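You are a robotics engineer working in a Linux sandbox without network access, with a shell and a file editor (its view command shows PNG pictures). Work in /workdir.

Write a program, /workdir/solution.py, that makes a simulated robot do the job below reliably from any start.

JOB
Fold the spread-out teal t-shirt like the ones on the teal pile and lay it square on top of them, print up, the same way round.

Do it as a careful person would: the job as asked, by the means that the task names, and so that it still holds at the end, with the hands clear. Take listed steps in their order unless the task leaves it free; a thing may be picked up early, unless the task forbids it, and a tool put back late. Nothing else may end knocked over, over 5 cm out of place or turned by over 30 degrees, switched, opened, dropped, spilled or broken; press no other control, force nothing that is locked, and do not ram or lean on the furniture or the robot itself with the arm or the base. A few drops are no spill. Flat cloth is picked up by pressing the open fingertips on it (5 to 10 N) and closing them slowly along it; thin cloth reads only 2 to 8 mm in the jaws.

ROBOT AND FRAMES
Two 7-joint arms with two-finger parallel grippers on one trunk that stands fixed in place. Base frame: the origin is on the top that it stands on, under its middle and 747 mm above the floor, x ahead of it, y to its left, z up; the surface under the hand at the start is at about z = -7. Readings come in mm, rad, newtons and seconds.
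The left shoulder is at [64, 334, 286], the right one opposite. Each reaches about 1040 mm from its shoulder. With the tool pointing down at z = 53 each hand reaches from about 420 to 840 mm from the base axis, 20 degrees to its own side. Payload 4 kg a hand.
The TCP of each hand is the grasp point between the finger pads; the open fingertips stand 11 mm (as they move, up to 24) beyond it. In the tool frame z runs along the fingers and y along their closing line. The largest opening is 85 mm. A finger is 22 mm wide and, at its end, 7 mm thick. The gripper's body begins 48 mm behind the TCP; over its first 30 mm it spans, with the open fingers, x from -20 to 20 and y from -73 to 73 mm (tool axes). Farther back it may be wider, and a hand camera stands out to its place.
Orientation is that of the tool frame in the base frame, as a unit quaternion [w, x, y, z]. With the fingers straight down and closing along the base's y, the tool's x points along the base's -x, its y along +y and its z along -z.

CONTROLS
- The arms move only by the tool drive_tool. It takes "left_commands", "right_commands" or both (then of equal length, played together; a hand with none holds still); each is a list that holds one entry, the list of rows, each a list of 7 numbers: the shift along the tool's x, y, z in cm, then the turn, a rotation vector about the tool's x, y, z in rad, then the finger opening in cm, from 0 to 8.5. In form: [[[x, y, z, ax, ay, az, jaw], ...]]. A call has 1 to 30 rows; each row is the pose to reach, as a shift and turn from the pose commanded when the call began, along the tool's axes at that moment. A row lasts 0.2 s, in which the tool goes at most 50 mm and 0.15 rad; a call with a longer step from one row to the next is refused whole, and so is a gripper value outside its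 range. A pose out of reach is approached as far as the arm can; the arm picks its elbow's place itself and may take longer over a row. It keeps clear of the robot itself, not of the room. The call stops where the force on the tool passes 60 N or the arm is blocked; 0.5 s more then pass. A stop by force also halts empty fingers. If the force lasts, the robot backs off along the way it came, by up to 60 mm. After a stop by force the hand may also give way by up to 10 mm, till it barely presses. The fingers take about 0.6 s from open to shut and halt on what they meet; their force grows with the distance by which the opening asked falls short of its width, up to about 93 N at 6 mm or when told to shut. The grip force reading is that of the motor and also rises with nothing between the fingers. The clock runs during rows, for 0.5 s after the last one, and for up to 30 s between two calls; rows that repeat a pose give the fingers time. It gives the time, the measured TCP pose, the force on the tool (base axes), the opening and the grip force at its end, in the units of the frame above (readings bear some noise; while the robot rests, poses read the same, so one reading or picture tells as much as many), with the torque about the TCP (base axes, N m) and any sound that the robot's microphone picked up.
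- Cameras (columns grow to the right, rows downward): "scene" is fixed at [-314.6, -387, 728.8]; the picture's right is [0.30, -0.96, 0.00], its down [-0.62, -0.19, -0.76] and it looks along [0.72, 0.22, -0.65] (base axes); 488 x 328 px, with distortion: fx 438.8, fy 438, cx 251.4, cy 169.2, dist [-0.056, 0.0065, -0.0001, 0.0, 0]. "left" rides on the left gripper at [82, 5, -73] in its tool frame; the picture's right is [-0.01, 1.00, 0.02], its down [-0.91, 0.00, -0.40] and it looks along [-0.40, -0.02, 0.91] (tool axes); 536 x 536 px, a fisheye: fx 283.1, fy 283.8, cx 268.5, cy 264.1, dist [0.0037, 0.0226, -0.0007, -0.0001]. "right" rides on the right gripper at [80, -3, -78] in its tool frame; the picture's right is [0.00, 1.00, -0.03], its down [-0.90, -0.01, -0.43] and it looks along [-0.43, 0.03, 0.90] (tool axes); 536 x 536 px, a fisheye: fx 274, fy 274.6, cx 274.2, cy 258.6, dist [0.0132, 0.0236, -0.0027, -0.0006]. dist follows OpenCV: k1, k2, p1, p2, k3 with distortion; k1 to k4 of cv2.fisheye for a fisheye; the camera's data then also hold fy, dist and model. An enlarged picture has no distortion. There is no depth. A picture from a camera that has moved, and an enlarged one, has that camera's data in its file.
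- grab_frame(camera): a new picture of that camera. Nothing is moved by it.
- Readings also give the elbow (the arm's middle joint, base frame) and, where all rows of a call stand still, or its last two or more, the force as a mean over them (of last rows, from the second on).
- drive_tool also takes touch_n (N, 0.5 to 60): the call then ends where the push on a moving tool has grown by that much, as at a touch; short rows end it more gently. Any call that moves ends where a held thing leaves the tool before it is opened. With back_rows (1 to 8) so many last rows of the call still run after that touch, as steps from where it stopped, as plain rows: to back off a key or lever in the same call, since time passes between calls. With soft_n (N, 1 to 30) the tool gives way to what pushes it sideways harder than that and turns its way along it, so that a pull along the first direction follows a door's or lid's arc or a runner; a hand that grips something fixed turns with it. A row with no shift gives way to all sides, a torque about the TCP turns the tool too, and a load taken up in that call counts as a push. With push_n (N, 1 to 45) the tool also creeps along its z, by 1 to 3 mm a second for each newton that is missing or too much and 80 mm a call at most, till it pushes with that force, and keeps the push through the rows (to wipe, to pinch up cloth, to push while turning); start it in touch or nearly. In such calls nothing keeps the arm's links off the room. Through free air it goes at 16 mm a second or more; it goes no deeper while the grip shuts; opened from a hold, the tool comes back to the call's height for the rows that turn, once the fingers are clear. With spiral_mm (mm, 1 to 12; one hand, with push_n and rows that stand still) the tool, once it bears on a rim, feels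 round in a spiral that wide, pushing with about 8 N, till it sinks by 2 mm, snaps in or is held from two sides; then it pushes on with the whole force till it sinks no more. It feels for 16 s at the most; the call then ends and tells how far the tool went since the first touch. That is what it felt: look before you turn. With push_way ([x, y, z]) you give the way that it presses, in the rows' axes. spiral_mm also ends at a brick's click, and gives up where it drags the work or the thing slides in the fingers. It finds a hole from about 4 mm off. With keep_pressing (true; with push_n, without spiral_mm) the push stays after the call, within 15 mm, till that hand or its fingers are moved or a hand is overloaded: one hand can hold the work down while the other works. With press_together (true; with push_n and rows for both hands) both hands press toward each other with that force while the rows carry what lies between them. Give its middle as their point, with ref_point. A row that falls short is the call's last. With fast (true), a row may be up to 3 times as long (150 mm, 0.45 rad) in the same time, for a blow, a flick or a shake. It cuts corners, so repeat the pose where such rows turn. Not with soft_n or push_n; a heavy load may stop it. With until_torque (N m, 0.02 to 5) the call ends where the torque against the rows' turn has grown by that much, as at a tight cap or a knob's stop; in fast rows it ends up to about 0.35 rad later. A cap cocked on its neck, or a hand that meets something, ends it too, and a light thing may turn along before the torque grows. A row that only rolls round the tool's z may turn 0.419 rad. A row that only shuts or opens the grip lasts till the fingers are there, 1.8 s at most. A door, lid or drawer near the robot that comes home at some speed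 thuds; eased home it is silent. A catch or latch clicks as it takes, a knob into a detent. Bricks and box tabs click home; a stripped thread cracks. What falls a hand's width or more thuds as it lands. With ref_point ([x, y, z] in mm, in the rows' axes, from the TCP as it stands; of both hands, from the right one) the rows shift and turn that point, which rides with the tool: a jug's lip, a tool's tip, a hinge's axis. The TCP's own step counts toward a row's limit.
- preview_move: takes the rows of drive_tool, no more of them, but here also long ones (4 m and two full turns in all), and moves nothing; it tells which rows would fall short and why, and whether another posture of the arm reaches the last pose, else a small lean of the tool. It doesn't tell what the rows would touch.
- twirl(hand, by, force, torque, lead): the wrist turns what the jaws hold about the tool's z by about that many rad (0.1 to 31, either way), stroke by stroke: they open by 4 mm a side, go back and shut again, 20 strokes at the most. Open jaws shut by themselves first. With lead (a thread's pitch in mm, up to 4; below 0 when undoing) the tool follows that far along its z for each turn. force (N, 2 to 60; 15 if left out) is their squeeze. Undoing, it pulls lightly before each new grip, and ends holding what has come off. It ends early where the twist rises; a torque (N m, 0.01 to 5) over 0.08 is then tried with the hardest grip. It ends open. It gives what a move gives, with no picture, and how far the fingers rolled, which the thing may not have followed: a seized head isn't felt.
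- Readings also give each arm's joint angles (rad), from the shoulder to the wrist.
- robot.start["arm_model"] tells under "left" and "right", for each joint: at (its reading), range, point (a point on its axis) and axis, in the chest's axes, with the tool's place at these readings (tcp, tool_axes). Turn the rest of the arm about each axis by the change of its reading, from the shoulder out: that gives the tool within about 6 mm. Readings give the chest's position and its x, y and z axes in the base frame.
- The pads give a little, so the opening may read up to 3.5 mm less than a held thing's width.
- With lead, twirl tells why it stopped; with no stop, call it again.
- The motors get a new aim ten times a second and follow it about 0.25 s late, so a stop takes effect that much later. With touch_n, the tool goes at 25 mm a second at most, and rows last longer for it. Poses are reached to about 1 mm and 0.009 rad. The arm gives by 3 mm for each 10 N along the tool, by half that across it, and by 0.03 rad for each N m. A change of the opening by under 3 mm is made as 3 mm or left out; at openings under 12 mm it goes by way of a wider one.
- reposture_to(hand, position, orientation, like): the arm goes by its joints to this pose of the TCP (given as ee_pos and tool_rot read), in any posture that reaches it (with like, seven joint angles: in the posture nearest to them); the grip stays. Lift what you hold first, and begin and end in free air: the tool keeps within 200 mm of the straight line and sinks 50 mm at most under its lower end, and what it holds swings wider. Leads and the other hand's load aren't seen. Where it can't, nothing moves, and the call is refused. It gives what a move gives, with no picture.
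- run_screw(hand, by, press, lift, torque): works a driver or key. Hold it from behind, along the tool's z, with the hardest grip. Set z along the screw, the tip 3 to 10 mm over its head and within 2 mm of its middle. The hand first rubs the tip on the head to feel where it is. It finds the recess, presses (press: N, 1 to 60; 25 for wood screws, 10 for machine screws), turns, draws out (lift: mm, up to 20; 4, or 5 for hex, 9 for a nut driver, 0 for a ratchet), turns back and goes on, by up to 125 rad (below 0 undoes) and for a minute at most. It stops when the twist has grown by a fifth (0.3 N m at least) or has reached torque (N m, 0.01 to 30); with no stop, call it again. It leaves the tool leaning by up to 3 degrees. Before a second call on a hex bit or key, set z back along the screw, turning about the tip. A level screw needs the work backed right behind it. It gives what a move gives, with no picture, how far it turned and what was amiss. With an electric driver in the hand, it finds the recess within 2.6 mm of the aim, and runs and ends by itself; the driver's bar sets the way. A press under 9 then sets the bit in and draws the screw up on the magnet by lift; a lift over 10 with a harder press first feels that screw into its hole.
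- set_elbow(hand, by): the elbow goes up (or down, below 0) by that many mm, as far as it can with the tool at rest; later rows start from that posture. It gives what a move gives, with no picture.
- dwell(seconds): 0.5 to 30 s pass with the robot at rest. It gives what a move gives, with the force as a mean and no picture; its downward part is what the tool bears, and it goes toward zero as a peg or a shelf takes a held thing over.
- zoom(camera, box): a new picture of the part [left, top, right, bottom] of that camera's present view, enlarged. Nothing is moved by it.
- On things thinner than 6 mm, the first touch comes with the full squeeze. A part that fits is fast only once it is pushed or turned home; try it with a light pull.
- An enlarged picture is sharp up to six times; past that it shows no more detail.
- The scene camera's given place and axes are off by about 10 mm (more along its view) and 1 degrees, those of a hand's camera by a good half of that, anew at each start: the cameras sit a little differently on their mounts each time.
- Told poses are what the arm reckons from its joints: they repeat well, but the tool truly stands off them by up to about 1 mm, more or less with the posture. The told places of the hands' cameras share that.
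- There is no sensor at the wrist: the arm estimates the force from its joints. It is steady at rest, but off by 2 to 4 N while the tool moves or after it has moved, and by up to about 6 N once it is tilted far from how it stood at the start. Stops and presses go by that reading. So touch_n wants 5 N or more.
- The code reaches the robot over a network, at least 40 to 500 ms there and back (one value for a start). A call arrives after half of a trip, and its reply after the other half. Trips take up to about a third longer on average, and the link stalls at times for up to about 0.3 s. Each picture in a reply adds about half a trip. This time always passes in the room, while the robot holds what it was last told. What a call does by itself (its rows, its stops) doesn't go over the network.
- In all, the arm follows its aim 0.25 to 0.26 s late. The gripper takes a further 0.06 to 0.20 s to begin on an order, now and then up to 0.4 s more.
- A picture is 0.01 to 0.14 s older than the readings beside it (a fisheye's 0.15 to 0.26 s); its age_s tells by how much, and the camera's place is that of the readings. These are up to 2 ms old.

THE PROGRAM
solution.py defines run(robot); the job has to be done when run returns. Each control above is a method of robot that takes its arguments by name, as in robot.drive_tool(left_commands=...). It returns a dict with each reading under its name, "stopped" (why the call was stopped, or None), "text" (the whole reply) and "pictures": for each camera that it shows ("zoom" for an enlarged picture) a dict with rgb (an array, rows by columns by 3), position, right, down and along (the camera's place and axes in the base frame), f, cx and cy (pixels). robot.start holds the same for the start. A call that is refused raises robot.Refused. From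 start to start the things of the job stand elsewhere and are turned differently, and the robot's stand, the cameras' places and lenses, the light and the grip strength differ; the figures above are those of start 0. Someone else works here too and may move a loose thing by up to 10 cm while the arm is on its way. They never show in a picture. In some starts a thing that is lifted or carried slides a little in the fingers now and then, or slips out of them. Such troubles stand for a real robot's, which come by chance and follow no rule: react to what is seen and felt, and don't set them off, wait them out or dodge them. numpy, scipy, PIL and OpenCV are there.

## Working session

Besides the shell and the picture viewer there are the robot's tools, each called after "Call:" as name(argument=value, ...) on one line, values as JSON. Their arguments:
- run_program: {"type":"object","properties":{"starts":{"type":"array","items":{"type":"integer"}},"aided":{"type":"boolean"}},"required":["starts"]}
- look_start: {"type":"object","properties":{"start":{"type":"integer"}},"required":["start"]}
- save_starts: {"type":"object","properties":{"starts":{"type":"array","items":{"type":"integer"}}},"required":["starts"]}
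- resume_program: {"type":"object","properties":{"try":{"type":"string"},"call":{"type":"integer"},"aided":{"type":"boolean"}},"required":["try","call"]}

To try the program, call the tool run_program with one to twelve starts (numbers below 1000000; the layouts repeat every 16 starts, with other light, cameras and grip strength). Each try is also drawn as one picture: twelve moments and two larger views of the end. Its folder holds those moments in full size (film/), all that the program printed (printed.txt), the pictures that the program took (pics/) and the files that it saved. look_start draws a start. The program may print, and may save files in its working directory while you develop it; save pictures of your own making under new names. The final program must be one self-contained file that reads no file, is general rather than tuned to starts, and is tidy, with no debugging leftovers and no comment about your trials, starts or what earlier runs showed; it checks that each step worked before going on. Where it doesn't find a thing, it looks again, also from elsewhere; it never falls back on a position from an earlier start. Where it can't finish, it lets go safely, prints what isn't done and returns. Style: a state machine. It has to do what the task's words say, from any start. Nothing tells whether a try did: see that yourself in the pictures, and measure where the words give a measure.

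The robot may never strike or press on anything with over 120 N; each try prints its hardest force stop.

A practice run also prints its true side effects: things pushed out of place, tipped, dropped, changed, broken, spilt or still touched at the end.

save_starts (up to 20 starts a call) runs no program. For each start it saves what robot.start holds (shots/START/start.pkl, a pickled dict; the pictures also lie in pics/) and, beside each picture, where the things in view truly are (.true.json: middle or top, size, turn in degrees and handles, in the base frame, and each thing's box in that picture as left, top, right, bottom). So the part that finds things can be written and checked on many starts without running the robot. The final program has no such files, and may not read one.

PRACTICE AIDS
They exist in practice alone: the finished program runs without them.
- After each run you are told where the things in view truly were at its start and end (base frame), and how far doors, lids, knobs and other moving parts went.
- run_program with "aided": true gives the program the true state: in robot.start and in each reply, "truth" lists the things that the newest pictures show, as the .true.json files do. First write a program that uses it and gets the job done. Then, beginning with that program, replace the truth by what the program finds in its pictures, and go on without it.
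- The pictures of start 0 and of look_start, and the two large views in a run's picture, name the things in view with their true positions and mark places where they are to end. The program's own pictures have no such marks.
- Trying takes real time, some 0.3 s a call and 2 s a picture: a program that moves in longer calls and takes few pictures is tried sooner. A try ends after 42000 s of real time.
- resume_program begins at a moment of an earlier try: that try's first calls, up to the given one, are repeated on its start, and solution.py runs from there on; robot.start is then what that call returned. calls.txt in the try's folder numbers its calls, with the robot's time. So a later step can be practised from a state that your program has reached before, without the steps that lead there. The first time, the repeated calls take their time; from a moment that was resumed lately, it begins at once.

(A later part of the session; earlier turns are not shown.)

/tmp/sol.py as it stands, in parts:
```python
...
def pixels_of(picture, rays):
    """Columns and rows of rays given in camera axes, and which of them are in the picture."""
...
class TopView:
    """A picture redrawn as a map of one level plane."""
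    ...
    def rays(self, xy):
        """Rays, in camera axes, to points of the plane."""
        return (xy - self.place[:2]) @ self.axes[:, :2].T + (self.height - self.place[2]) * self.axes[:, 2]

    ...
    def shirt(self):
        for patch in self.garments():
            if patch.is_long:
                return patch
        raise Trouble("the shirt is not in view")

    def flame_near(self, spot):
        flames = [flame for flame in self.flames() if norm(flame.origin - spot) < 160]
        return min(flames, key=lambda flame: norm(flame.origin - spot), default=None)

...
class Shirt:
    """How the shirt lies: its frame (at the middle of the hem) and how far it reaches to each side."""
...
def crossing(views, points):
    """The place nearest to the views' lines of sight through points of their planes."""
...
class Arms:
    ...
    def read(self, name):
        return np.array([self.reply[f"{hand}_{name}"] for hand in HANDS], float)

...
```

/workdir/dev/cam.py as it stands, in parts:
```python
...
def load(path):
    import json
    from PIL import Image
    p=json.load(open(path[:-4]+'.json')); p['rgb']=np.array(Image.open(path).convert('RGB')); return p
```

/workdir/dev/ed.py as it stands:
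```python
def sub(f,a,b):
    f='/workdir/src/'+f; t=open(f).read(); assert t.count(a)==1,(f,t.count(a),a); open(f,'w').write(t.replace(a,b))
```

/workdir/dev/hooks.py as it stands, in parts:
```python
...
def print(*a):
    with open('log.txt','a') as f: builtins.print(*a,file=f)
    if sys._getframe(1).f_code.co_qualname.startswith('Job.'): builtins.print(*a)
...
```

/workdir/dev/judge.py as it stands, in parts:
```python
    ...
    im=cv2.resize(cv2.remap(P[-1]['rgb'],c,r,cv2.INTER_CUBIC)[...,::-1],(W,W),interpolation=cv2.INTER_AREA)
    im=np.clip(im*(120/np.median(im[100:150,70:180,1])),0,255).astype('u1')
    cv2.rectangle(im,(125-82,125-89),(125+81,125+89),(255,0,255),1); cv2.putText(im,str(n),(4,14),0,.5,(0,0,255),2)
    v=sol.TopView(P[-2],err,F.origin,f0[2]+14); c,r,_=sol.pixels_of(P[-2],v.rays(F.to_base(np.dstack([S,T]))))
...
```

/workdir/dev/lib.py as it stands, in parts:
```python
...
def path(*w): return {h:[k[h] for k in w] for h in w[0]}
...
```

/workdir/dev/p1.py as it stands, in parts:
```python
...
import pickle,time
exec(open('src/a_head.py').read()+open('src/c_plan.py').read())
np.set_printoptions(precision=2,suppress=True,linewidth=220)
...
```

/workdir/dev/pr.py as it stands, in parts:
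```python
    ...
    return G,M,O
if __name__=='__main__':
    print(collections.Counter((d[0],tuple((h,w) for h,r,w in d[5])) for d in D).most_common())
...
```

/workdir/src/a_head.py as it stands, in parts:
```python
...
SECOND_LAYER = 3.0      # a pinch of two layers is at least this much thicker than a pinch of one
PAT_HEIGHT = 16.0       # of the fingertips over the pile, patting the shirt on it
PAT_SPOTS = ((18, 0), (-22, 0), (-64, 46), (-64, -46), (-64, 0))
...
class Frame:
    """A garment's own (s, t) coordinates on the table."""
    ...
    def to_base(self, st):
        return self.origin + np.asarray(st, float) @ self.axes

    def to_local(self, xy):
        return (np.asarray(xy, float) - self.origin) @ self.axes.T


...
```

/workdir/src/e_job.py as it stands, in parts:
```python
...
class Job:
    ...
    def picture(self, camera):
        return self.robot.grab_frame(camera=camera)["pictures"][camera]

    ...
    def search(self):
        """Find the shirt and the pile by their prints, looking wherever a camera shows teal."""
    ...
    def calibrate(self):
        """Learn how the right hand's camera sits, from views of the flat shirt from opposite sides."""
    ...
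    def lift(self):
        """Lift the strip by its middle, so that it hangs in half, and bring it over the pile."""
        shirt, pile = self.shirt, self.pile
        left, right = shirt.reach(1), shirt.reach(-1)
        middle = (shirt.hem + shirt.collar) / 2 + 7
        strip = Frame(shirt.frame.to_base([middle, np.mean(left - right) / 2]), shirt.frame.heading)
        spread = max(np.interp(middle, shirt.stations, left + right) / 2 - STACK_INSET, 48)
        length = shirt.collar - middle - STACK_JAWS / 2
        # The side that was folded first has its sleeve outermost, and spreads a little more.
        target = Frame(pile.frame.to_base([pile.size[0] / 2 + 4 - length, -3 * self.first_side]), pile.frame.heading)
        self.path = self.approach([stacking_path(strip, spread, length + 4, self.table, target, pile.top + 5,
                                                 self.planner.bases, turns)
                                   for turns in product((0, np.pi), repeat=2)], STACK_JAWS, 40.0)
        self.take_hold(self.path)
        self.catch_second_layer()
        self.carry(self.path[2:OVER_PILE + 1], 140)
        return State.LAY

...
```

```bash
cd /workdir && cp solution.py dev/final_v2.py && sed -e 's/W=250/W=333/' -e 's/cv2.rectangle(im,(125-82,125-89),(125+81,125+89),(255,0,255),1)/cv2.rectangle(im,(58,48),(275,285),(255,0,255),1)/' -e 's/\[100:150,70:180,1\]/[130:200,95:240,1]/' dev/judge.py > dev/judge_mid.py && python3 dev/judge_mid.py $(for s in 70896 350977 665074 770163 902020 561349 568486 668391 815480 651785 651546 370011; do echo runs/040_start$s; done)
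```

```text
70896 L 0 first +1 69 67 67 > 64 68 72 | 66 66 67 end [-87, 92, -76, 77] flame shift [ 11. -10.] turn 1 dz 29
350977 L 1 first -1 72 71 75 > 70 71 71 | 61 65 70 end [-91, 95, -78, 83] flame shift [14.  0.] turn 4 dz 32
665074 L 2 first +1 69 66 68 > 63 62 64 | 66 70 75 end [-92, 94, -80, 73] flame shift [ 6. -5.] turn 1 dz 25
770163 L 3 first +1 71 70 70 > 81 77 77 | 66 68 68 end [-94, 92, -80, 87] flame shift [ 4. -9.] turn -1 dz 24
902020 L 4 first +1 74 70 68 > 72 65 60 | 62 67 74 end [-98, 84, -80, 74] flame shift [  9. -10.] turn -2 dz 31
561349 L 5 first -1 58 67 69 > 68 73 77 | 73 75 73 end [-90, 98, -78, 88] flame shift [11. -5.] turn -1 dz 36
568486 L 6 first +1 67 65 68 > 72 68 69 | 61 65 69 end [-93, 92, -88, 74] flame shift [  8. -14.] turn -1 dz 25
668391 L 7 first +1 72 68 67 > 75 72 70 | 60 64 69 end [-88, 93, -80, 73] flame shift [  9. -16.] turn -3 dz 26
815480 L 8 first +1 72 69 69 > 62 69 70 | 59 65 68 end [-83, 93, -83, 79] flame shift [  7. -11.] turn -1 dz 28
651785 L 9 first +1 65 66 69 > 68 68 70 | 62 73 77 end [-92, 91, -80, 85] flame shift [ 5. -4.] turn 1 dz 35
651546 L 10 first -1 72 72 77 > 66 68 72 | 65 66 69 end [-96, 90, -88, 74] flame shift [ 10. -10.] turn 0 dz 27
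370011 L 11 first +1 73 70 69 > 70 66 66 | 65 71 76 end [-91, 97, -90, 77] flame shift [  9. -19.] turn 0 dz 34
```

View /workdir/pics/m.png

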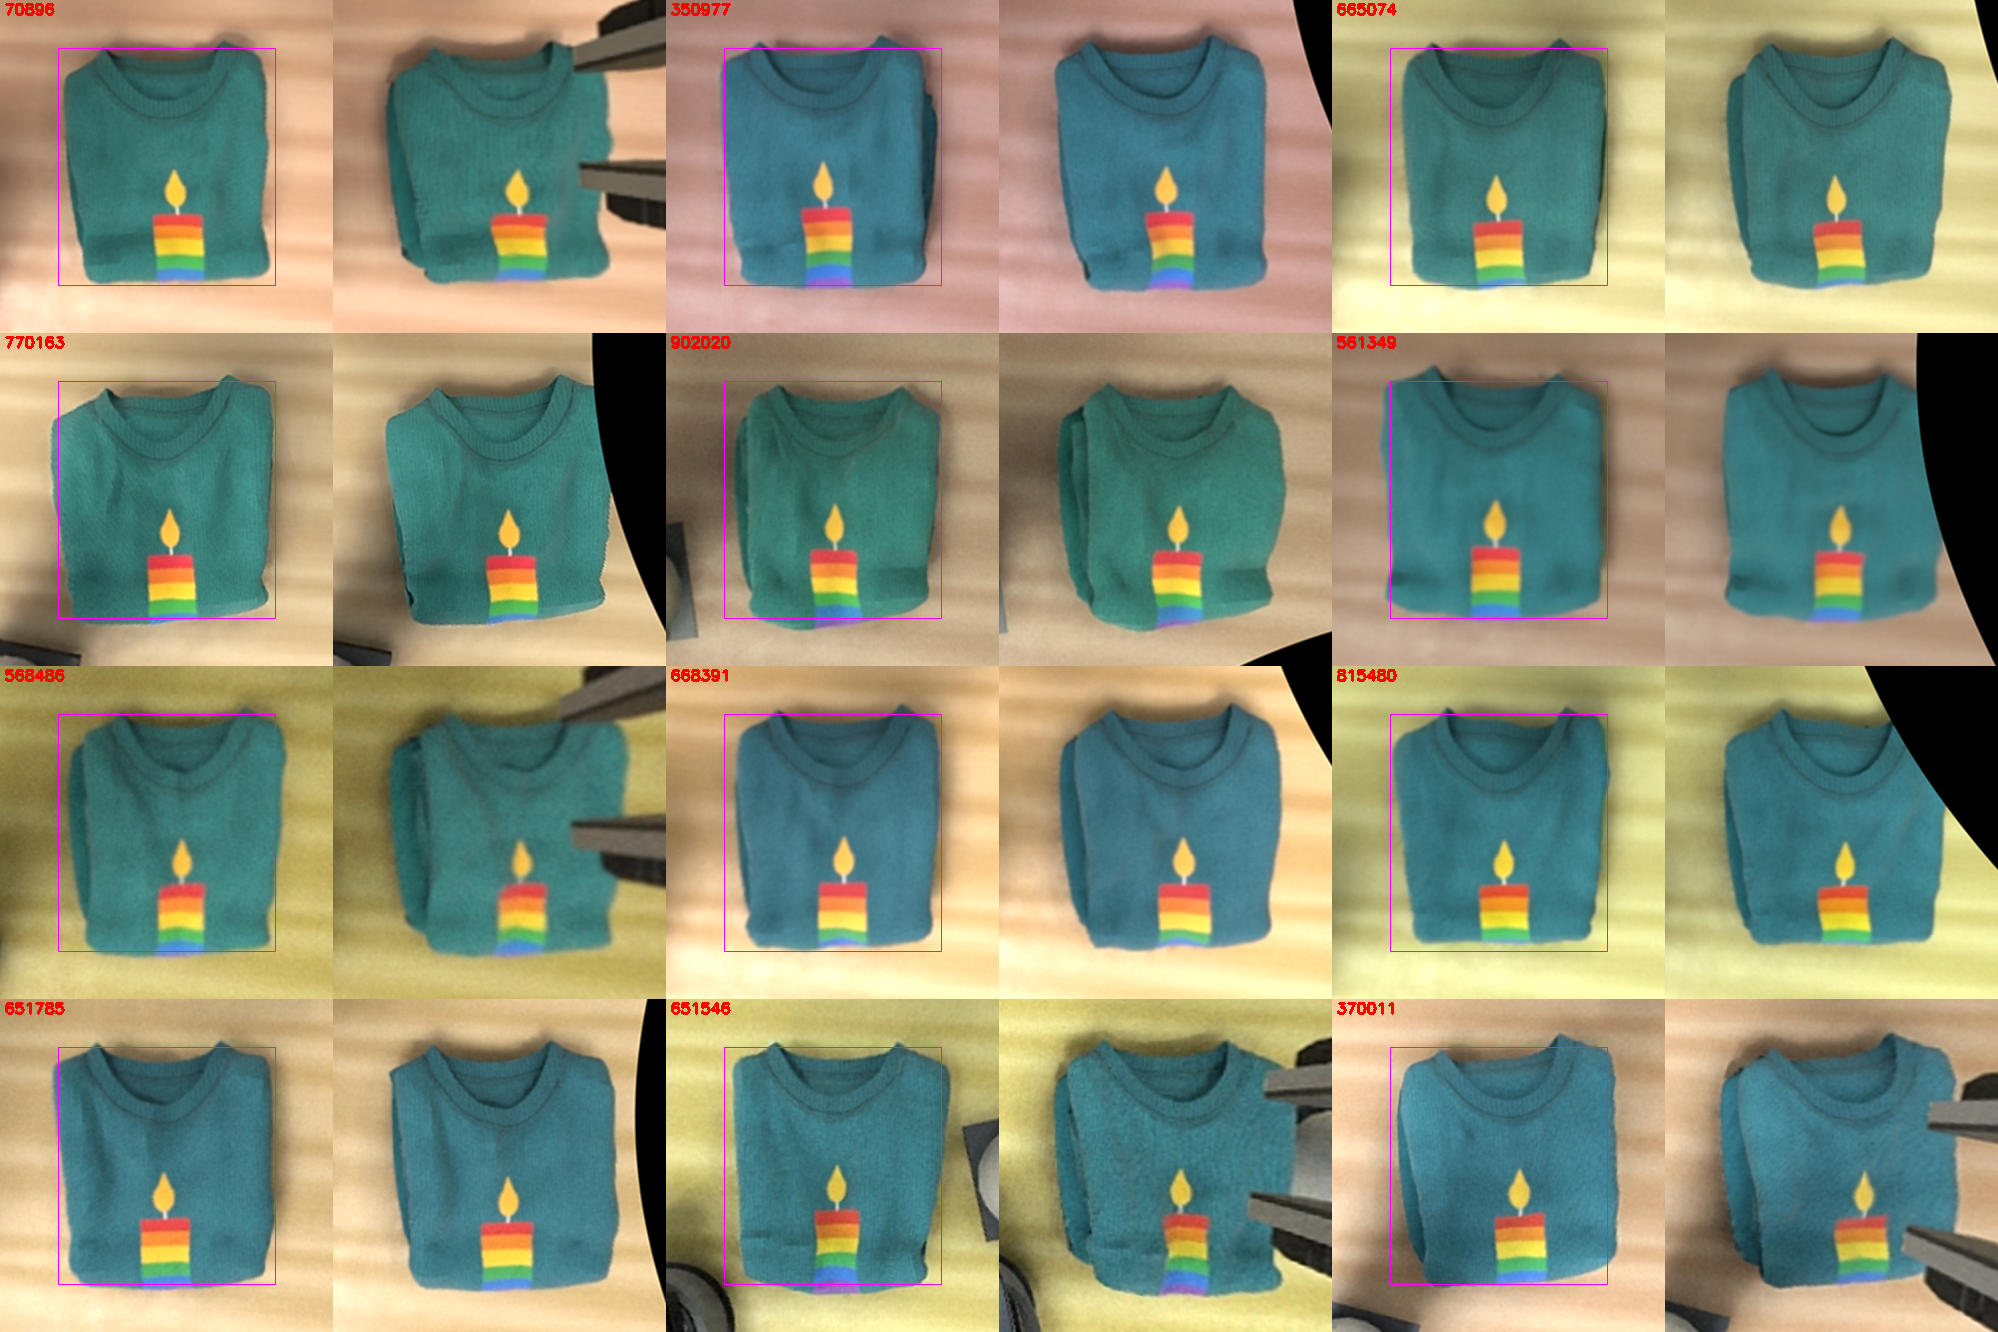

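```bash
cd /workdir && python3 - <<'E'
import glob,re,numpy as np
n=0
for d in sorted(glob.glob('runs/02[3-9]*/log.txt')+glob.glob('runs/03[0289]*/log.txt')):
    st='';last=None;out=[]
    for l in open(d):
        if l.startswith('=='): st=l.split()[1]
        m=re.search(r'TPILE (\[.*\])',l)
        if m:
            p=np.array(eval(m[1]))
            if last is not None and np.abs(p-last).max()>1.5: out.append(f'{pst}->{st} {(p-last).tolist()}')
            last=p;pst=st
    n+=last is not None
    if out: print(d[5:-8],'L',int(re.search(r'start(\d+)',d)[1])%16,out)
print(n)
E
```

```text
024_start69 L 5 ['lay->lay [-7.0, -5.0, 0.0]']
024_start70 L 6 ['lay->lay [-10.0, -2.0, 0.0]']
024_start74 L 10 ['lay->lay [4.0, 0.0, 0.0]', 'lay->verify [-4.0, 2.0, 0.0]']
83
```

View /workdir/runs/040_start770163/film.png

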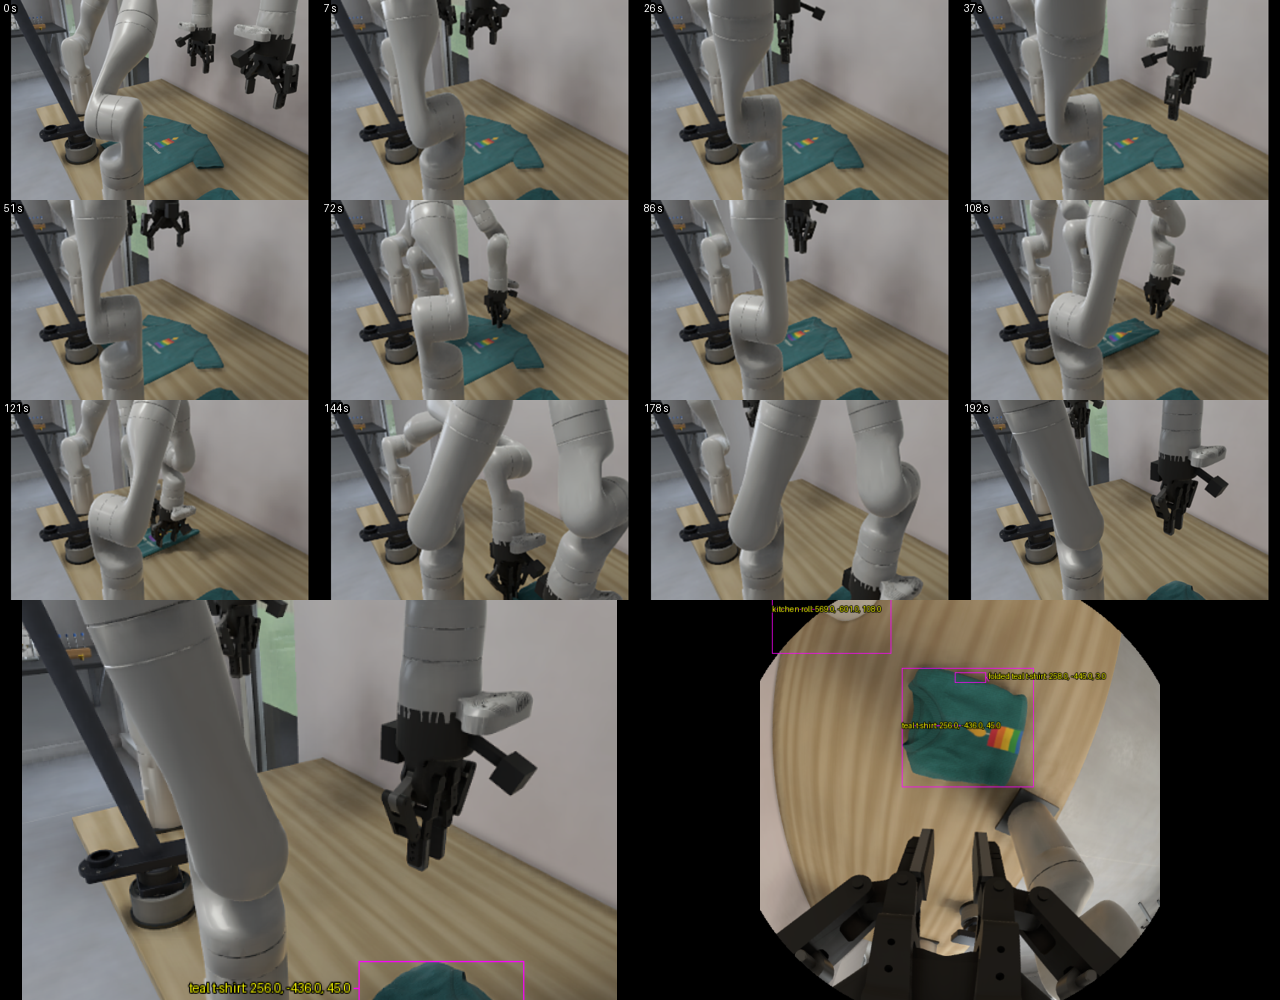

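```bash
cd /workdir && cat > dev/shift.py <<'E'
import sys,re,json,glob,cv2,numpy as np
sys.path.insert(0,'/tmp'); import sol
def pic(f):
    p=json.load(open(f[:-3]+'json')); p['rgb']=cv2.imread(f)[...,::-1]; p['position']=np.array(p['position']); return p
TP={};TZ={}
for d in glob.glob('runs/02*_start*/log.txt'):
    m=re.search(r'TPILE (\[.*\]) (\S+)',open(d).read())
    if m: k=int(re.search(r'start(\d+)',d)[1])%16; TP[k]=sol.Frame(np.array(eval(m[1])[:2]),np.radians(float(m[2])+90)); TZ[k]=eval(m[1])[2]
for d in sys.argv[1:]:
    n=int(re.search(r'start(\d+)',d)[1]); F=TP[n%16]
    P=[pic(f) for f in sorted(glob.glob(d+'/pics/*_right.png'))[2:]]
    i=next(i for i,p in enumerate(P) if p['position'][2]<380)
    V=[sol.TopView(p,np.zeros(6),p['position'][:2],0.,450.) for p in P[i-3:i]]
    err,z,sc,_=sol.calibrate([(v,v.shirt()) for v in V],0.)
    def flame(ps):
        V=[sol.TopView(p,err,F.origin,z+40) for p in ps]; fl=[v.flame_near(F.origin) for v in V]
        return sol.crossing(V,[f.origin for f in fl])
    f0=flame(P[i:i+2]); f1=flame(P[-2:])
    def at(p,h):
        f=sol.TopView(p,err,F.origin,h).flame_near(F.origin); return F.to_local(f.origin) if f else np.full(2,np.nan)
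    print(n,'pile height',round(f0[2]-z,1),'before laying',(at(P[-4],f0[2])-F.to_local(f0[:2])).round(),'during pats',(at(P[-1],f1[2])-at(P[-3],f1[2])).round())
E
python3 dev/shift.py runs/036_start909747 runs/037_start133022 runs/040*
```

```text
909747 pile height 30.4 before laying [-1.  4.] during pats [-8.  2.]
133022 pile height 29.7 before laying [-1. -3.] during pats [-5.  4.]
350977 pile height 30.6 before laying [-2.  3.] during pats [-1.  0.]
370011 pile height 33.2 before laying [ 0. -1.] during pats [-3. -1.]
561349 pile height 30.0 before laying [-2.  4.] during pats [-1. -1.]
568486 pile height 32.1 before laying [-2.  4.] during pats [-2. -1.]
651546 pile height 31.9 before laying [-0. -1.] during pats [-2. -2.]
651785 pile height 30.3 before laying [-2.  4.] during pats [-6.  3.]
665074 pile height 33.8 before laying [-0. -2.] during pats [-1.  0.]
668391 pile height 32.8 before laying [-1. -1.] during pats [-2. -1.]
70896 pile height 35.5 before laying [-1. -0.] during pats [-0. -0.]
770163 pile height 32.4 before laying [-1.  1.] during pats [-5.  2.]
815480 pile height 31.5 before laying [-2.  1.] during pats [-1. -2.]
902020 pile height 33.3 before laying [-2. -1.] during pats [-2.  0.]
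```

```bash
cd /workdir && python3 - <<'E'
import sys; sys.path.insert(0,'dev')
from ed import sub
sub('a_head.py','PAT_HEIGHT = 16.0 ','PAT_HEIGHT = 19.0 ')
sub('e_job.py','-3 * self.first_side','-2 * self.first_side')
E
cat src/[a-e]_*.py > solution.py && cp solution.py /tmp/sol.py && cp solution.py dev/final_v3.py && python3 -c "import solution" && md5sum solution.py && diff dev/final_v1.py solution.py
```

```text
efbd513470650f03710fc69c5a55ffca  solution.py
36,37c36,37
< TWO_LAYERS = 1.55       # a pinch of two layers is at least this many times as thick as one of one
< PAT_HEIGHT = 16.0       # of the fingertips over the pile, patting the shirt on it
---
> SECOND_LAYER = 3.0      # a pinch of two layers is at least this much thicker than a pinch of one
> PAT_HEIGHT = 19.0       # of the fingertips over the pile, patting the shirt on it
48a49
> MAX_REGRIPS = 2
862c863
<         self.regripped = self.on_pile = self.patted = False
---
>         self.on_pile = self.patted = False
954a956,958
>         self.pinch()
> 
>     def pinch(self):
958a963,971
>     def catch_second_layer(self):
>         """Where a hand holds only the top layer, spread its pleat again and pinch anew on the spot."""
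>         for _ in range(MAX_REGRIPS):
>             thin = self.arms.read("gripper_width") < np.percentile(self.pleats, 30) + SECOND_LAYER
>             if not thin.any():
>                 return
>             self.arms.follow([self.arms.poses] * 2, jaws=STACK_JAWS * thin)
>             self.pinch()
> 
1096d1108
<         slope, offset = np.polyfit(shirt.stations, (left - right) / 2, 1)
1098c1110
<         strip = Frame(shirt.frame.to_base([middle, offset + slope * middle]), shirt.frame.heading + slope)
---
>         strip = Frame(shirt.frame.to_base([middle, np.mean(left - right) / 2]), shirt.frame.heading)
1102c1114
<         target = Frame(pile.frame.to_base([pile.size[0] / 2 + 4 - length, -3 * self.first_side]), pile.frame.heading)
---
>         target = Frame(pile.frame.to_base([pile.size[0] / 2 + 4 - length, -2 * self.first_side]), pile.frame.heading)
1107,1111c1119
<         layers = self.arms.read("gripper_width").min() / np.percentile(self.pleats, 30)
<         if layers < TWO_LAYERS and not self.regripped:
<             self.regripped = True
<             self.arms.follow([self.arms.poses] * 2, jaws=STACK_JAWS)
<             raise Trouble("only the top layer was caught")
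---
>         self.catch_second_layer()
```

Call:
run_program(starts=[873372,459501,899454,414143,13232,62177,388226,158947,678404,137510,362410,848027])

```text
start 873372: the program ran to its end; ended at 199 s after 93 calls; force stops 0; side effects: none; picture: runs/041_start873372/film.png
truly, at the start (base frame, mm): teal t-shirt middle [276.0, -145.0, -4.0], its own corners (two of the hem, then the upper outer ends) [[64.0, -224.0, -4.0], [289.0, -371.0, -2.0], [499.0, -187.0, -3.0], [149.0, 42.0, -3.0]], the middle of its top edge [364.0, -11.0, -4.0], 100% lying open; folded teal t-shirt middle [414.0, -492.0, 24.0], turned -55.0 degrees; folded teal t-shirt middle [417.0, -501.0, 4.0], turned -57.0 degrees; spray bottle middle [728.0, -321.0, 129.0], turned 85.0 degrees
truly, at the end (base frame, mm): teal t-shirt middle [414.0, -491.0, 46.0], its own corners (two of the hem, then the upper outer ends) [[455.0, -430.0, 45.0], [494.0, -461.0, 43.0], [417.0, -456.0, 52.0], [466.0, -514.0, 51.0]], the middle of its top edge [477.0, -436.0, 38.0], 26% lying open; folded teal t-shirt middle [414.0, -492.0, 24.0], turned -55.0 degrees; folded teal t-shirt middle [417.0, -501.0, 4.0], turned -57.0 degrees; spray bottle middle [728.0, -321.0, 129.0], turned 85.0 degrees
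LIFT: the shirt has moved
The shirt lies folded on the pile.

start 459501: the program ran to its end; ended at 217 s after 85 calls; force stops 0; side effects: none; picture: runs/041_start459501/film.png
truly, at the start (base frame, mm): teal t-shirt middle [296.0, -75.0, -5.0], its own corners (two of the hem, then the upper outer ends) [[91.0, 21.0, -5.0], [144.0, -243.0, -3.0], [423.0, -263.0, -4.0], [341.0, 147.0, -4.0]], the middle of its top edge [454.0, -44.0, -5.0], 100% lying open; spray bottle middle [606.0, -508.0, 128.0], turned 168.0 degrees; folded teal t-shirt middle [242.0, -472.0, 23.0], turned -84.0 degrees; folded teal t-shirt middle [239.0, -481.0, 3.0], turned -87.0 degrees
truly, at the end (base frame, mm): teal t-shirt middle [233.0, -478.0, 46.0], its own corners (two of the hem, then the upper outer ends) [[312.0, -427.0, 42.0], [310.0, -534.0, 38.0], [263.0, -498.0, 44.0], [266.0, -519.0, 43.0]], the middle of its top edge [323.0, -462.0, 35.0], 28% lying open; folded teal t-shirt middle [237.0, -474.0, 23.0], turned -82.0 degrees; folded teal t-shirt middle [240.0, -482.0, 3.0], turned -87.0 degrees; spray bottle middle [606.0, -508.0, 128.0], turned 168.0 degrees
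The shirt lies folded on the pile.

start 899454: the program ran to its end; ended at 204 s after 81 calls; force stops 0; side effects: none; picture: runs/041_start899454/film.png
truly, at the start (base frame, mm): teal t-shirt middle [225.0, -115.0, -6.0], its own corners (two of the hem, then the upper outer ends) [[5.0, -169.0, -7.0], [212.0, -341.0, -4.0], [441.0, -181.0, -6.0], [120.0, 86.0, -6.0]], the middle of its top edge [327.0, 9.0, -7.0], 100% lying open; folded teal t-shirt middle [390.0, -467.0, 21.0], turned -56.0 degrees; folded teal t-shirt middle [393.0, -476.0, 1.0], turned -59.0 degrees
truly, at the end (base frame, mm): teal t-shirt middle [391.0, -470.0, 44.0], its own corners (two of the hem, then the upper outer ends) [[436.0, -397.0, 36.0], [476.0, -461.0, 37.0], [403.0, -413.0, 51.0], [442.0, -476.0, 52.0]], the middle of its top edge [457.0, -423.0, 33.0], 27% lying open; folded teal t-shirt middle [385.0, -470.0, 21.0], turned -56.0 degrees; folded teal t-shirt middle [393.0, -476.0, 1.0], turned -59.0 degrees; large beaker middle [264.0, 406.0, 40.0], turned -77.0 degrees
The shirt lies folded on the pile.

start 414143: the program ran to its end; ended at 203 s after 82 calls; force stops 0; side effects: none; picture: runs/041_start414143/film.png
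truly, at the start (base frame, mm): teal t-shirt middle [246.0, -94.0, -1.0], its own corners (two of the hem, then the upper outer ends) [[90.0, 70.0, -2.0], [44.0, -195.0, 1.0], [297.0, -315.0, -1.0], [368.0, 97.0, -1.0]], the middle of its top edge [405.0, -122.0, -2.0], 100% lying open; folded teal t-shirt middle [248.0, -488.0, 26.0], turned -78.0 degrees; folded teal t-shirt middle [247.0, -498.0, 6.0], turned -81.0 degrees
truly, at the end (base frame, mm): teal t-shirt middle [245.0, -491.0, 50.0], its own corners (two of the hem, then the upper outer ends) [[313.0, -431.0, 40.0], [311.0, -484.0, 48.0], [264.0, -435.0, 59.0], [264.0, -501.0, 59.0]], the middle of its top edge [323.0, -471.0, 38.0], 24% lying open; folded teal t-shirt middle [248.0, -488.0, 26.0], turned -78.0 degrees; folded teal t-shirt middle [247.0, -498.0, 6.0], turned -81.0 degrees; large beaker middle [452.0, 374.0, 45.0], turned -103.0 degrees
The shirt lies folded on the pile.

start 13232: the program ran to its end; ended at 193 s after 81 calls; force stops 0; side effects: none; picture: runs/041_start13232/film.png
truly, at the start (base frame, mm): teal t-shirt middle [250.0, -94.0, -4.0], its own corners (two of the hem, then the upper outer ends) [[103.0, 78.0, -5.0], [42.0, -184.0, -2.0], [288.0, -318.0, -4.0], [383.0, 89.0, -4.0]], the middle of its top edge [407.0, -131.0, -5.0], 100% lying open; folded teal t-shirt middle [221.0, -523.0, 23.0], turned -83.0 degrees; folded teal t-shirt middle [219.0, -533.0, 3.0], turned -85.0 degrees
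truly, at the end (base frame, mm): teal t-shirt middle [215.0, -528.0, 47.0], its own corners (two of the hem, then the upper outer ends) [[293.0, -500.0, 40.0], [286.0, -524.0, 42.0], [237.0, -486.0, 50.0], [239.0, -591.0, 42.0]], the middle of its top edge [298.0, -508.0, 38.0], 24% lying open; folded teal t-shirt middle [220.0, -524.0, 23.0], turned -82.0 degrees; folded teal t-shirt middle [219.0, -533.0, 3.0], turned -85.0 degrees
The shirt lies folded on the pile.

start 62177: the program ran to its end; ended at 212 s after 85 calls; force stops 0; side effects: none; picture: runs/041_start62177/film.png
truly, at the start (base frame, mm): teal t-shirt middle [274.0, -96.0, -5.0], its own corners (two of the hem, then the upper outer ends) [[58.0, -164.0, -6.0], [276.0, -322.0, -3.0], [495.0, -148.0, -5.0], [157.0, 98.0, -5.0]], the middle of its top edge [369.0, 34.0, -6.0], 100% lying open; folded teal t-shirt middle [384.0, -491.0, 22.0], turned -58.0 degrees; folded teal t-shirt middle [386.0, -501.0, 2.0], turned -61.0 degrees; pigment bottle middle [497.0, -756.0, 44.0], turned -65.0 degrees
truly, at the end (base frame, mm): teal t-shirt middle [387.0, -492.0, 47.0], its own corners (two of the hem, then the upper outer ends) [[424.0, -415.0, 34.0], [475.0, -479.0, 39.0], [400.0, -449.0, 45.0], [428.0, -467.0, 53.0]], the middle of its top edge [459.0, -448.0, 35.0], 27% lying open; folded teal t-shirt middle [384.0, -491.0, 22.0], turned -58.0 degrees; folded teal t-shirt middle [386.0, -501.0, 2.0], turned -61.0 degrees; pigment bottle middle [497.0, -756.0, 44.0], turned -65.0 degrees
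The shirt lies folded on the pile.

start 388226: the program ran to its end; ended at 211 s after 86 calls; force stops 0; side effects: none; picture: runs/041_start388226/film.png
truly, at the start (base frame, mm): teal t-shirt middle [253.0, -138.0, 2.0], its own corners (two of the hem, then the upper outer ends) [[100.0, 29.0, 2.0], [48.0, -235.0, 4.0], [298.0, -360.0, 2.0], [379.0, 50.0, 2.0]], the middle of its top edge [411.0, -170.0, 1.0], 100% lying open; folded teal t-shirt middle [204.0, -535.0, 30.0], turned -84.0 degrees; folded teal t-shirt middle [202.0, -545.0, 9.0], turned -86.0 degrees; large beaker middle [286.0, 265.0, 48.0], turned -61.0 degrees
truly, at the end (base frame, mm): teal t-shirt middle [188.0, -534.0, 56.0], its own corners (two of the hem, then the upper outer ends) [[268.0, -499.0, 50.0], [246.0, -562.0, 53.0], [213.0, -606.0, 53.0], [217.0, -578.0, 53.0]], the middle of its top edge [280.0, -517.0, 45.0], 26% lying open; folded teal t-shirt middle [204.0, -535.0, 30.0], turned -84.0 degrees; folded teal t-shirt middle [202.0, -545.0, 9.0], turned -86.0 degrees; large beaker middle [286.0, 265.0, 48.0], turned -61.0 degrees
The shirt lies folded on the pile.

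start 158947: the program ran to its end; ended at 201 s after 87 calls; force stops 0; side effects: none; picture: runs/041_start158947/film.png
truly, at the start (base frame, mm): teal t-shirt middle [274.0, -64.0, -4.0], its own corners (two of the hem, then the upper outer ends) [[68.0, 30.0, -5.0], [125.0, -233.0, -2.0], [404.0, -249.0, -4.0], [316.0, 159.0, -4.0]], the middle of its top edge [431.0, -30.0, -5.0], 100% lying open; kitchen roll middle [569.0, -601.0, 108.0], turned -107.0 degrees; folded teal t-shirt middle [264.0, -435.0, 23.0], turned -79.0 degrees; folded teal t-shirt middle [263.0, -445.0, 3.0], turned -81.0 degrees
truly, at the end (base frame, mm): teal t-shirt middle [256.0, -440.0, 48.0], its own corners (two of the hem, then the upper outer ends) [[344.0, -382.0, 43.0], [337.0, -471.0, 43.0], [294.0, -492.0, 50.0], [287.0, -477.0, 43.0]], the middle of its top edge [342.0, -417.0, 44.0], 27% lying open; folded teal t-shirt middle [264.0, -435.0, 23.0], turned -79.0 degrees; folded teal t-shirt middle [263.0, -445.0, 3.0], turned -81.0 degrees; kitchen roll middle [569.0, -601.0, 108.0], turned -107.0 degrees
The shirt lies folded on the pile.

start 678404: the program ran to its end; ended at 210 s after 88 calls; force stops 0; side effects: none; picture: runs/041_start678404/film.png
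truly, at the start (base frame, mm): teal t-shirt middle [238.0, -142.0, 1.0], its own corners (two of the hem, then the upper outer ends) [[123.0, 52.0, 0.0], [18.0, -196.0, 3.0], [238.0, -369.0, 1.0], [400.0, 17.0, 1.0]], the middle of its top edge [387.0, -205.0, 0.0], 100% lying open; large beaker middle [371.0, -687.0, 47.0], turned 26.0 degrees; folded teal t-shirt middle [110.0, -519.0, 28.0], turned -98.0 degrees; folded teal t-shirt middle [105.0, -527.0, 8.0], turned -101.0 degrees
truly, at the end (base frame, mm): teal t-shirt middle [99.0, -521.0, 53.0], its own corners (two of the hem, then the upper outer ends) [[173.0, -520.0, 50.0], [171.0, -545.0, 47.0], [151.0, -498.0, 61.0], [119.0, -561.0, 51.0]], the middle of its top edge [186.0, -534.0, 42.0], 27% lying open; folded teal t-shirt middle [106.0, -517.0, 28.0], turned -99.0 degrees; folded teal t-shirt middle [105.0, -527.0, 8.0], turned -101.0 degrees; large beaker middle [371.0, -687.0, 47.0], turned 26.0 degrees
The shirt lies folded on the pile.

start 137510: the program ran to its end; ended at 206 s after 87 calls; force stops 0; side effects: none; picture: runs/041_start137510/film.png
truly, at the start (base frame, mm): teal t-shirt middle [274.0, -159.0, 0.0], its own corners (two of the hem, then the upper outer ends) [[60.0, -85.0, 0.0], [141.0, -342.0, 2.0], [421.0, -331.0, 1.0], [295.0, 67.0, 1.0]], the middle of its top edge [428.0, -110.0, 0.0], 100% lying open; spray bottle middle [591.0, -521.0, 133.0], turned -153.0 degrees; large beaker middle [518.0, -667.0, 47.0], turned 110.0 degrees; folded teal t-shirt middle [225.0, -512.0, 28.0], turned -83.0 degrees; folded teal t-shirt middle [223.0, -522.0, 8.0], turned -86.0 degrees
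truly, at the end (base frame, mm): teal t-shirt middle [218.0, -518.0, 51.0], its own corners (two of the hem, then the upper outer ends) [[287.0, -469.0, 46.0], [290.0, -525.0, 48.0], [251.0, -475.0, 59.0], [256.0, -530.0, 56.0]], the middle of its top edge [302.0, -507.0, 40.0], 28% lying open; folded teal t-shirt middle [225.0, -512.0, 28.0], turned -83.0 degrees; folded teal t-shirt middle [223.0, -522.0, 8.0], turned -86.0 degrees; large beaker middle [518.0, -667.0, 47.0], turned 110.0 degrees; spray bottle middle [591.0, -521.0, 133.0], turned -153.0 degrees
The shirt lies folded on the pile.

start 362410: the program ran to its end; ended at 278 s after 99 calls; force stops 0; side effects: none; picture: runs/041_start362410/film.png
truly, at the start (base frame, mm): teal t-shirt middle [294.0, 199.0, -3.0], its own corners (two of the hem, then the upper outer ends) [[156.0, 378.0, -3.0], [83.0, 119.0, -1.0], [322.0, -26.0, -2.0], [435.0, 376.0, -2.0]], the middle of its top edge [449.0, 155.0, -3.0], 100% lying open; folded teal t-shirt middle [100.0, -168.0, 25.0], turned -102.0 degrees; folded teal t-shirt middle [95.0, -176.0, 5.0], turned -105.0 degrees
truly, at the end (base frame, mm): teal t-shirt middle [91.0, -164.0, 50.0], its own corners (two of the hem, then the upper outer ends) [[165.0, -139.0, 43.0], [167.0, -254.0, 52.0], [126.0, -127.0, 37.0], [105.0, -101.0, 36.0]], the middle of its top edge [179.0, -133.0, 39.0], 30% lying open; folded teal t-shirt middle [100.0, -168.0, 25.0], turned -102.0 degrees; folded teal t-shirt middle [95.0, -176.0, 5.0], turned -105.0 degrees
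LIFT: the shirt has moved
Not done: the shirt is not square on the pile; cloth sticks out at a side; the collar is not in the middle

start 848027: the program ran to its end; ended at 274 s after 130 calls; force stops 0; side effects: none; picture: runs/041_start848027/film.png
truly, at the start (base frame, mm): teal t-shirt middle [279.0, -6.0, 2.0], its own corners (two of the hem, then the upper outer ends) [[79.0, 100.0, 2.0], [120.0, -166.0, 4.0], [398.0, -199.0, 3.0], [334.0, 214.0, 3.0]], the middle of its top edge [439.0, 19.0, 2.0], 100% lying open; spray bottle middle [567.0, -590.0, 135.0], turned 94.0 degrees; folded teal t-shirt middle [266.0, -409.0, 30.0], turned -75.0 degrees; folded teal t-shirt middle [266.0, -418.0, 10.0], turned -77.0 degrees
truly, at the end (base frame, mm): teal t-shirt middle [254.0, -416.0, 54.0], its own corners (two of the hem, then the upper outer ends) [[323.0, -358.0, 52.0], [309.0, -441.0, 57.0], [298.0, -436.0, 52.0], [287.0, -455.0, 51.0]], the middle of its top edge [339.0, -380.0, 47.0], 27% lying open; folded teal t-shirt middle [266.0, -409.0, 30.0], turned -75.0 degrees; folded teal t-shirt middle [266.0, -418.0, 10.0], turned -77.0 degrees; spray bottle middle [567.0, -590.0, 135.0], turned 94.0 degrees
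The shirt lies folded on the pile.
```

```bash
cd /workdir && python3 dev/judge_mid.py $(for s in 873372 459501 899454 414143 13232 62177 388226 158947 678404 137510 362410 848027; do echo runs/041_start$s; done)
```

```text
873372 L 12 first -1 72 72 75 > 77 75 80 | 61 60 65 end [-87, 100, -79, 87] flame shift [12. -0.] turn -1 dz 26
459501 L 13 first +1 72 66 67 > 67 66 67 | 68 69 68 end [-93, 93, -91, 74] flame shift [10. -8.] turn 0 dz 30
899454 L 14 first +1 71 69 69 > 80 73 73 | 58 66 73 end [-88, 91, -81, 84] flame shift [10. -8.] turn -1 dz 26
414143 L 15 first +1 74 70 70 > 69 67 68 | 64 69 72 end [-85, 90, -79, 76] flame shift [ 12. -10.] turn 0 dz 26
13232 L 0 first +1 73 70 69 > 64 65 61 | 59 67 72 end [-92, 93, -78, 76] flame shift [ 9. -7.] turn 1 dz 28
62177 L 1 first -1 66 68 70 > 59 67 74 | 68 73 69 end [-84, 101, -82, 90] flame shift [10. -9.] turn -1 dz 39
388226 L 2 first +1 65 67 68 > 61 63 67 | 71 70 69 end [-98, 87, -82, 85] flame shift [6. 3.] turn -2 dz 30
158947 L 3 first +1 71 70 71 > 67 66 69 | 68 70 70 end [-92, 94, -86, 77] flame shift [ 5. -3.] turn 0 dz 32
678404 L 4 first +1 72 69 68 > 63 68 70 | 69 70 70 end [-96, 91, -83, 77] flame shift [  8. -11.] turn -1 dz 30
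137510 L 6 first +1 72 69 71 > 79 73 76 | 67 70 75 end [-94, 91, -90, 80] flame shift [  8. -15.] turn 1 dz 26
362410 L 10 first -1 73 75 77 > 33 58 79 | 104 81 67 end [-86, 90, -97, 108] flame shift [ 1. 14.] turn 18 dz 40
848027 L 11 first +1 73 72 71 > 67 67 68 | 67 70 74 end [-98, 90, -82, 78] flame shift [ 3. -4.] turn 2 dz 31
```

View /workdir/pics/m.png

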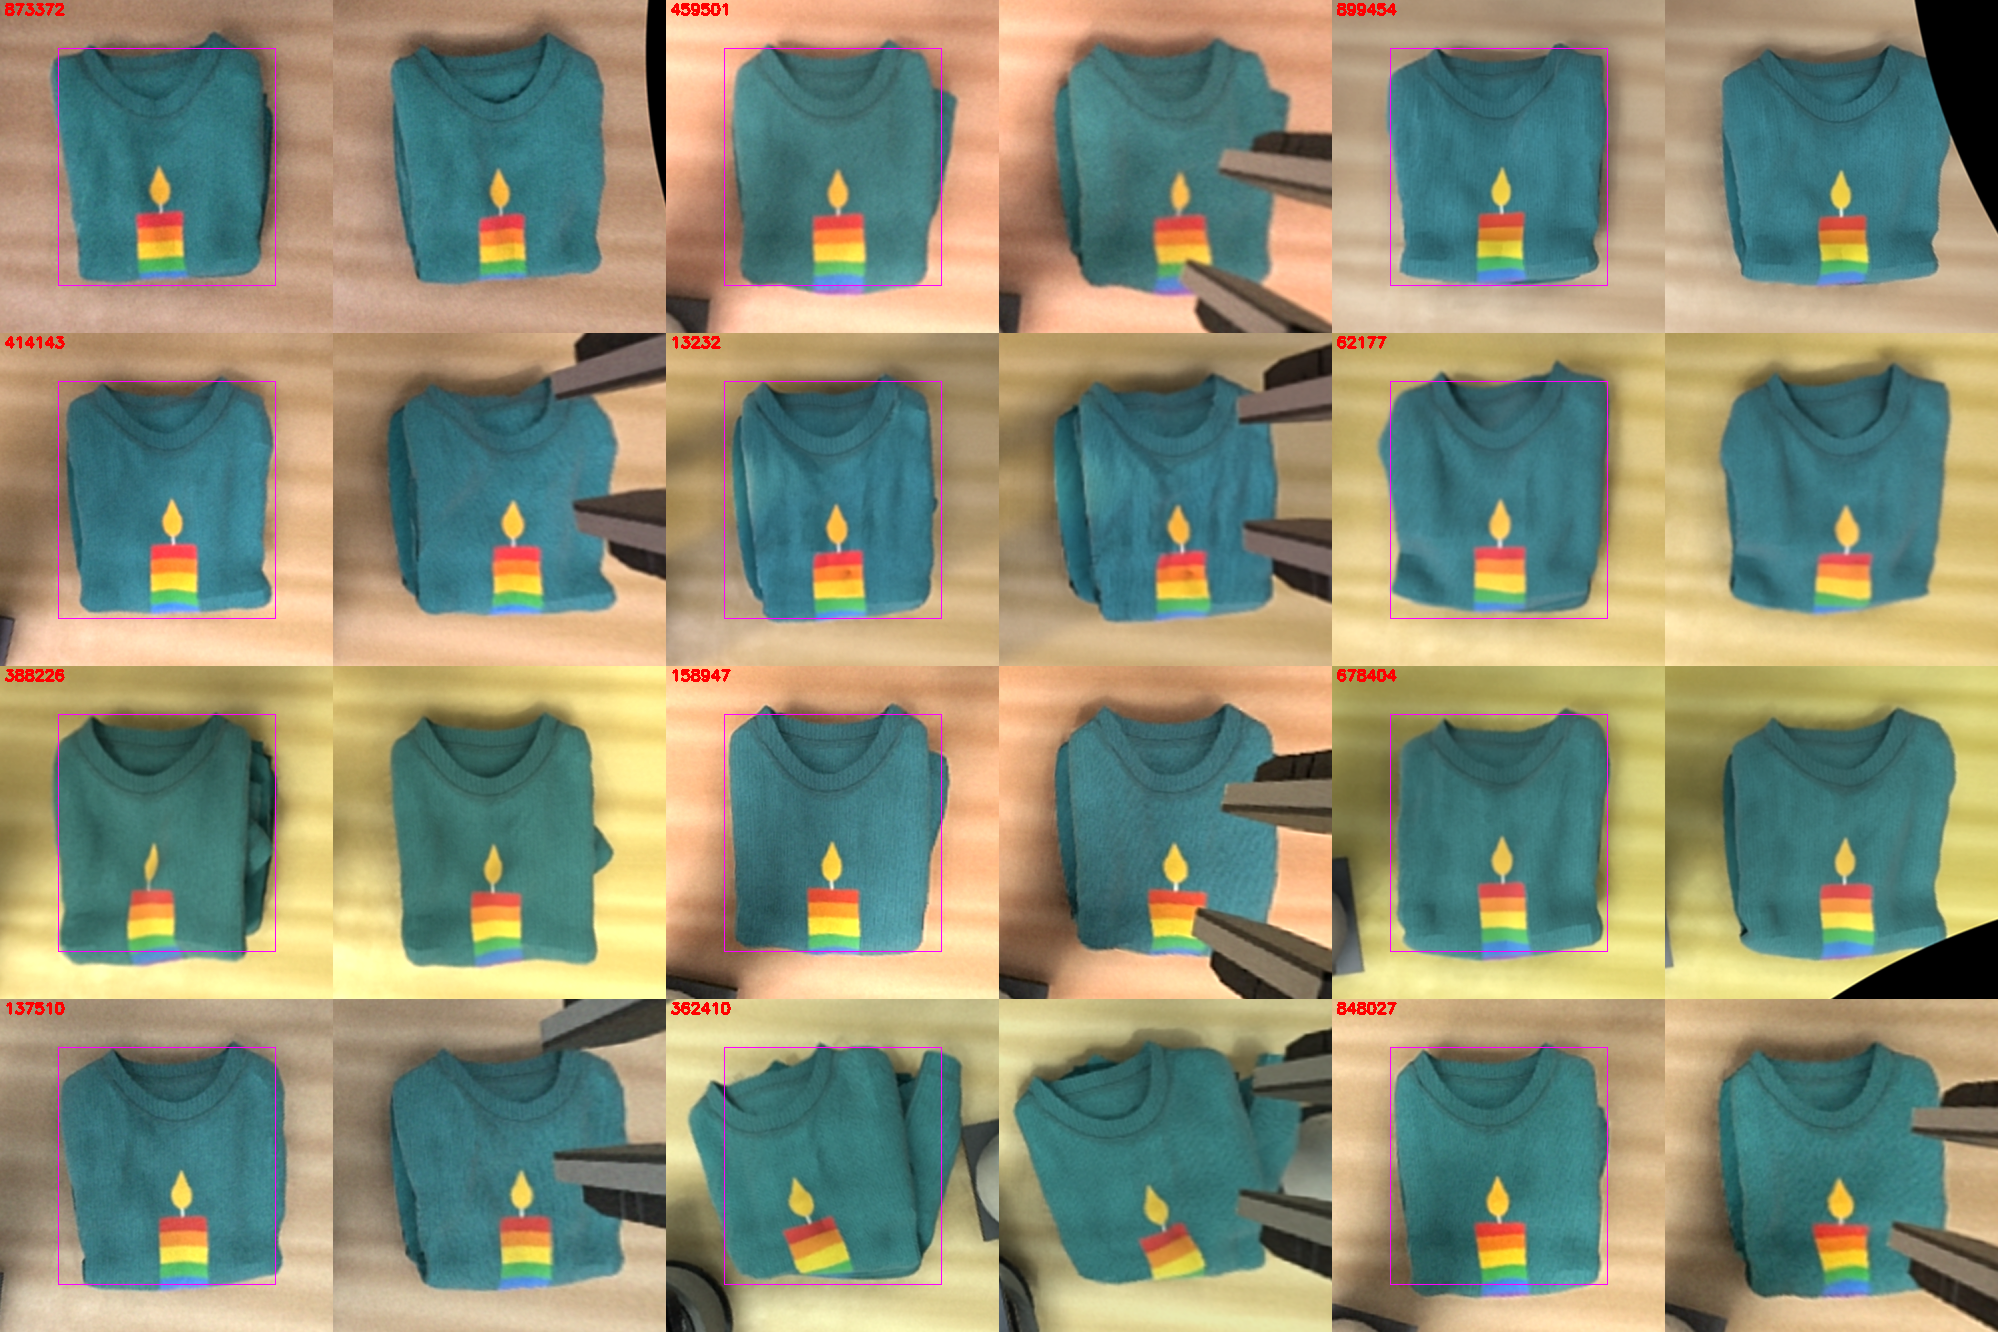

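```bash
cd /workdir && cat > dev/strips.py <<'E'
"""cache the strip views of clean runs"""
import sys,re,json,glob,cv2,os,pickle,numpy as np
sys.path.insert(0,'/tmp'); import sol
def pic(f):
    p=json.load(open(f[:-3]+'json')); p['rgb']=cv2.imread(f)[...,::-1]; p['position']=np.array(p['position']); p['file']=f; return p
def load(d):
    P=[pic(f) for f in sorted(glob.glob(d+'/pics/*_right.png'))[2:]]
    i=next(i for i,p in enumerate(P) if p['position'][2]<380)
    c='/tmp/cal_'+d.split('/')[-1]
    if not os.path.exists(c):
        V=[sol.TopView(p,np.zeros(6),p['position'][:2],0.,450.) for p in P[i-3:i]]
        pickle.dump(sol.calibrate([(v,v.shirt()) for v in V],0.),open(c,'wb'))
    err,z,sc,_=pickle.load(open(c,'rb')); out=[]
    for p in P[i+2:]:
        if p['position'][2]>400:
            v=sol.TopView(p,err,p['position'][:2],z+4,420.)
            try: out.append((v,v.shirt()))
            except sol.Trouble: pass
    return out,sc
def draw(v,sh):
    S,T=np.meshgrid(np.arange(400,-40,-1.),np.arange(130,-130,-1.),indexing='ij')
    c,r,_=sol.pixels_of(v.picture,v.rays(sh.frame.to_base(np.dstack([S,T]))))
    im=np.ascontiguousarray(cv2.remap(v.picture['rgb'],c,r,cv2.INTER_CUBIC)[...,::-1])
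    for s,t in sh.frame.to_local(sh.patch.outline[::3]): cv2.circle(im,(int(130-t),int(400-s)),0,(0,0,255),-1)
    cv2.line(im,(130,0),(130,440),(255,0,255),1)
    f=sh.patch.flame; a,b=[(int(130-t),int(400-s)) for s,t in sh.frame.to_local(f.to_base([[0,0],[60,0]]))]; cv2.line(im,a,b,(255,255,255),1)
    cv2.putText(im,re.sub(r'.*start|pics/|_right.png','',v.picture['file']),(4,14),0,.5,(0,0,255),2)
    return im
if __name__=='__main__':
    cells=[]
    for d in sys.argv[1:]:
        vs,sc=load(d)
        cells+=[draw(v,sol.Shirt(p,sc)) for v,p in vs[2:]]
    cv2.imwrite('pics/m.png',np.hstack(cells))
E
python3 dev/strips.py runs/041_start{362410,388226,459501,873372} runs/036_start909747
```

```text
(no output)
```

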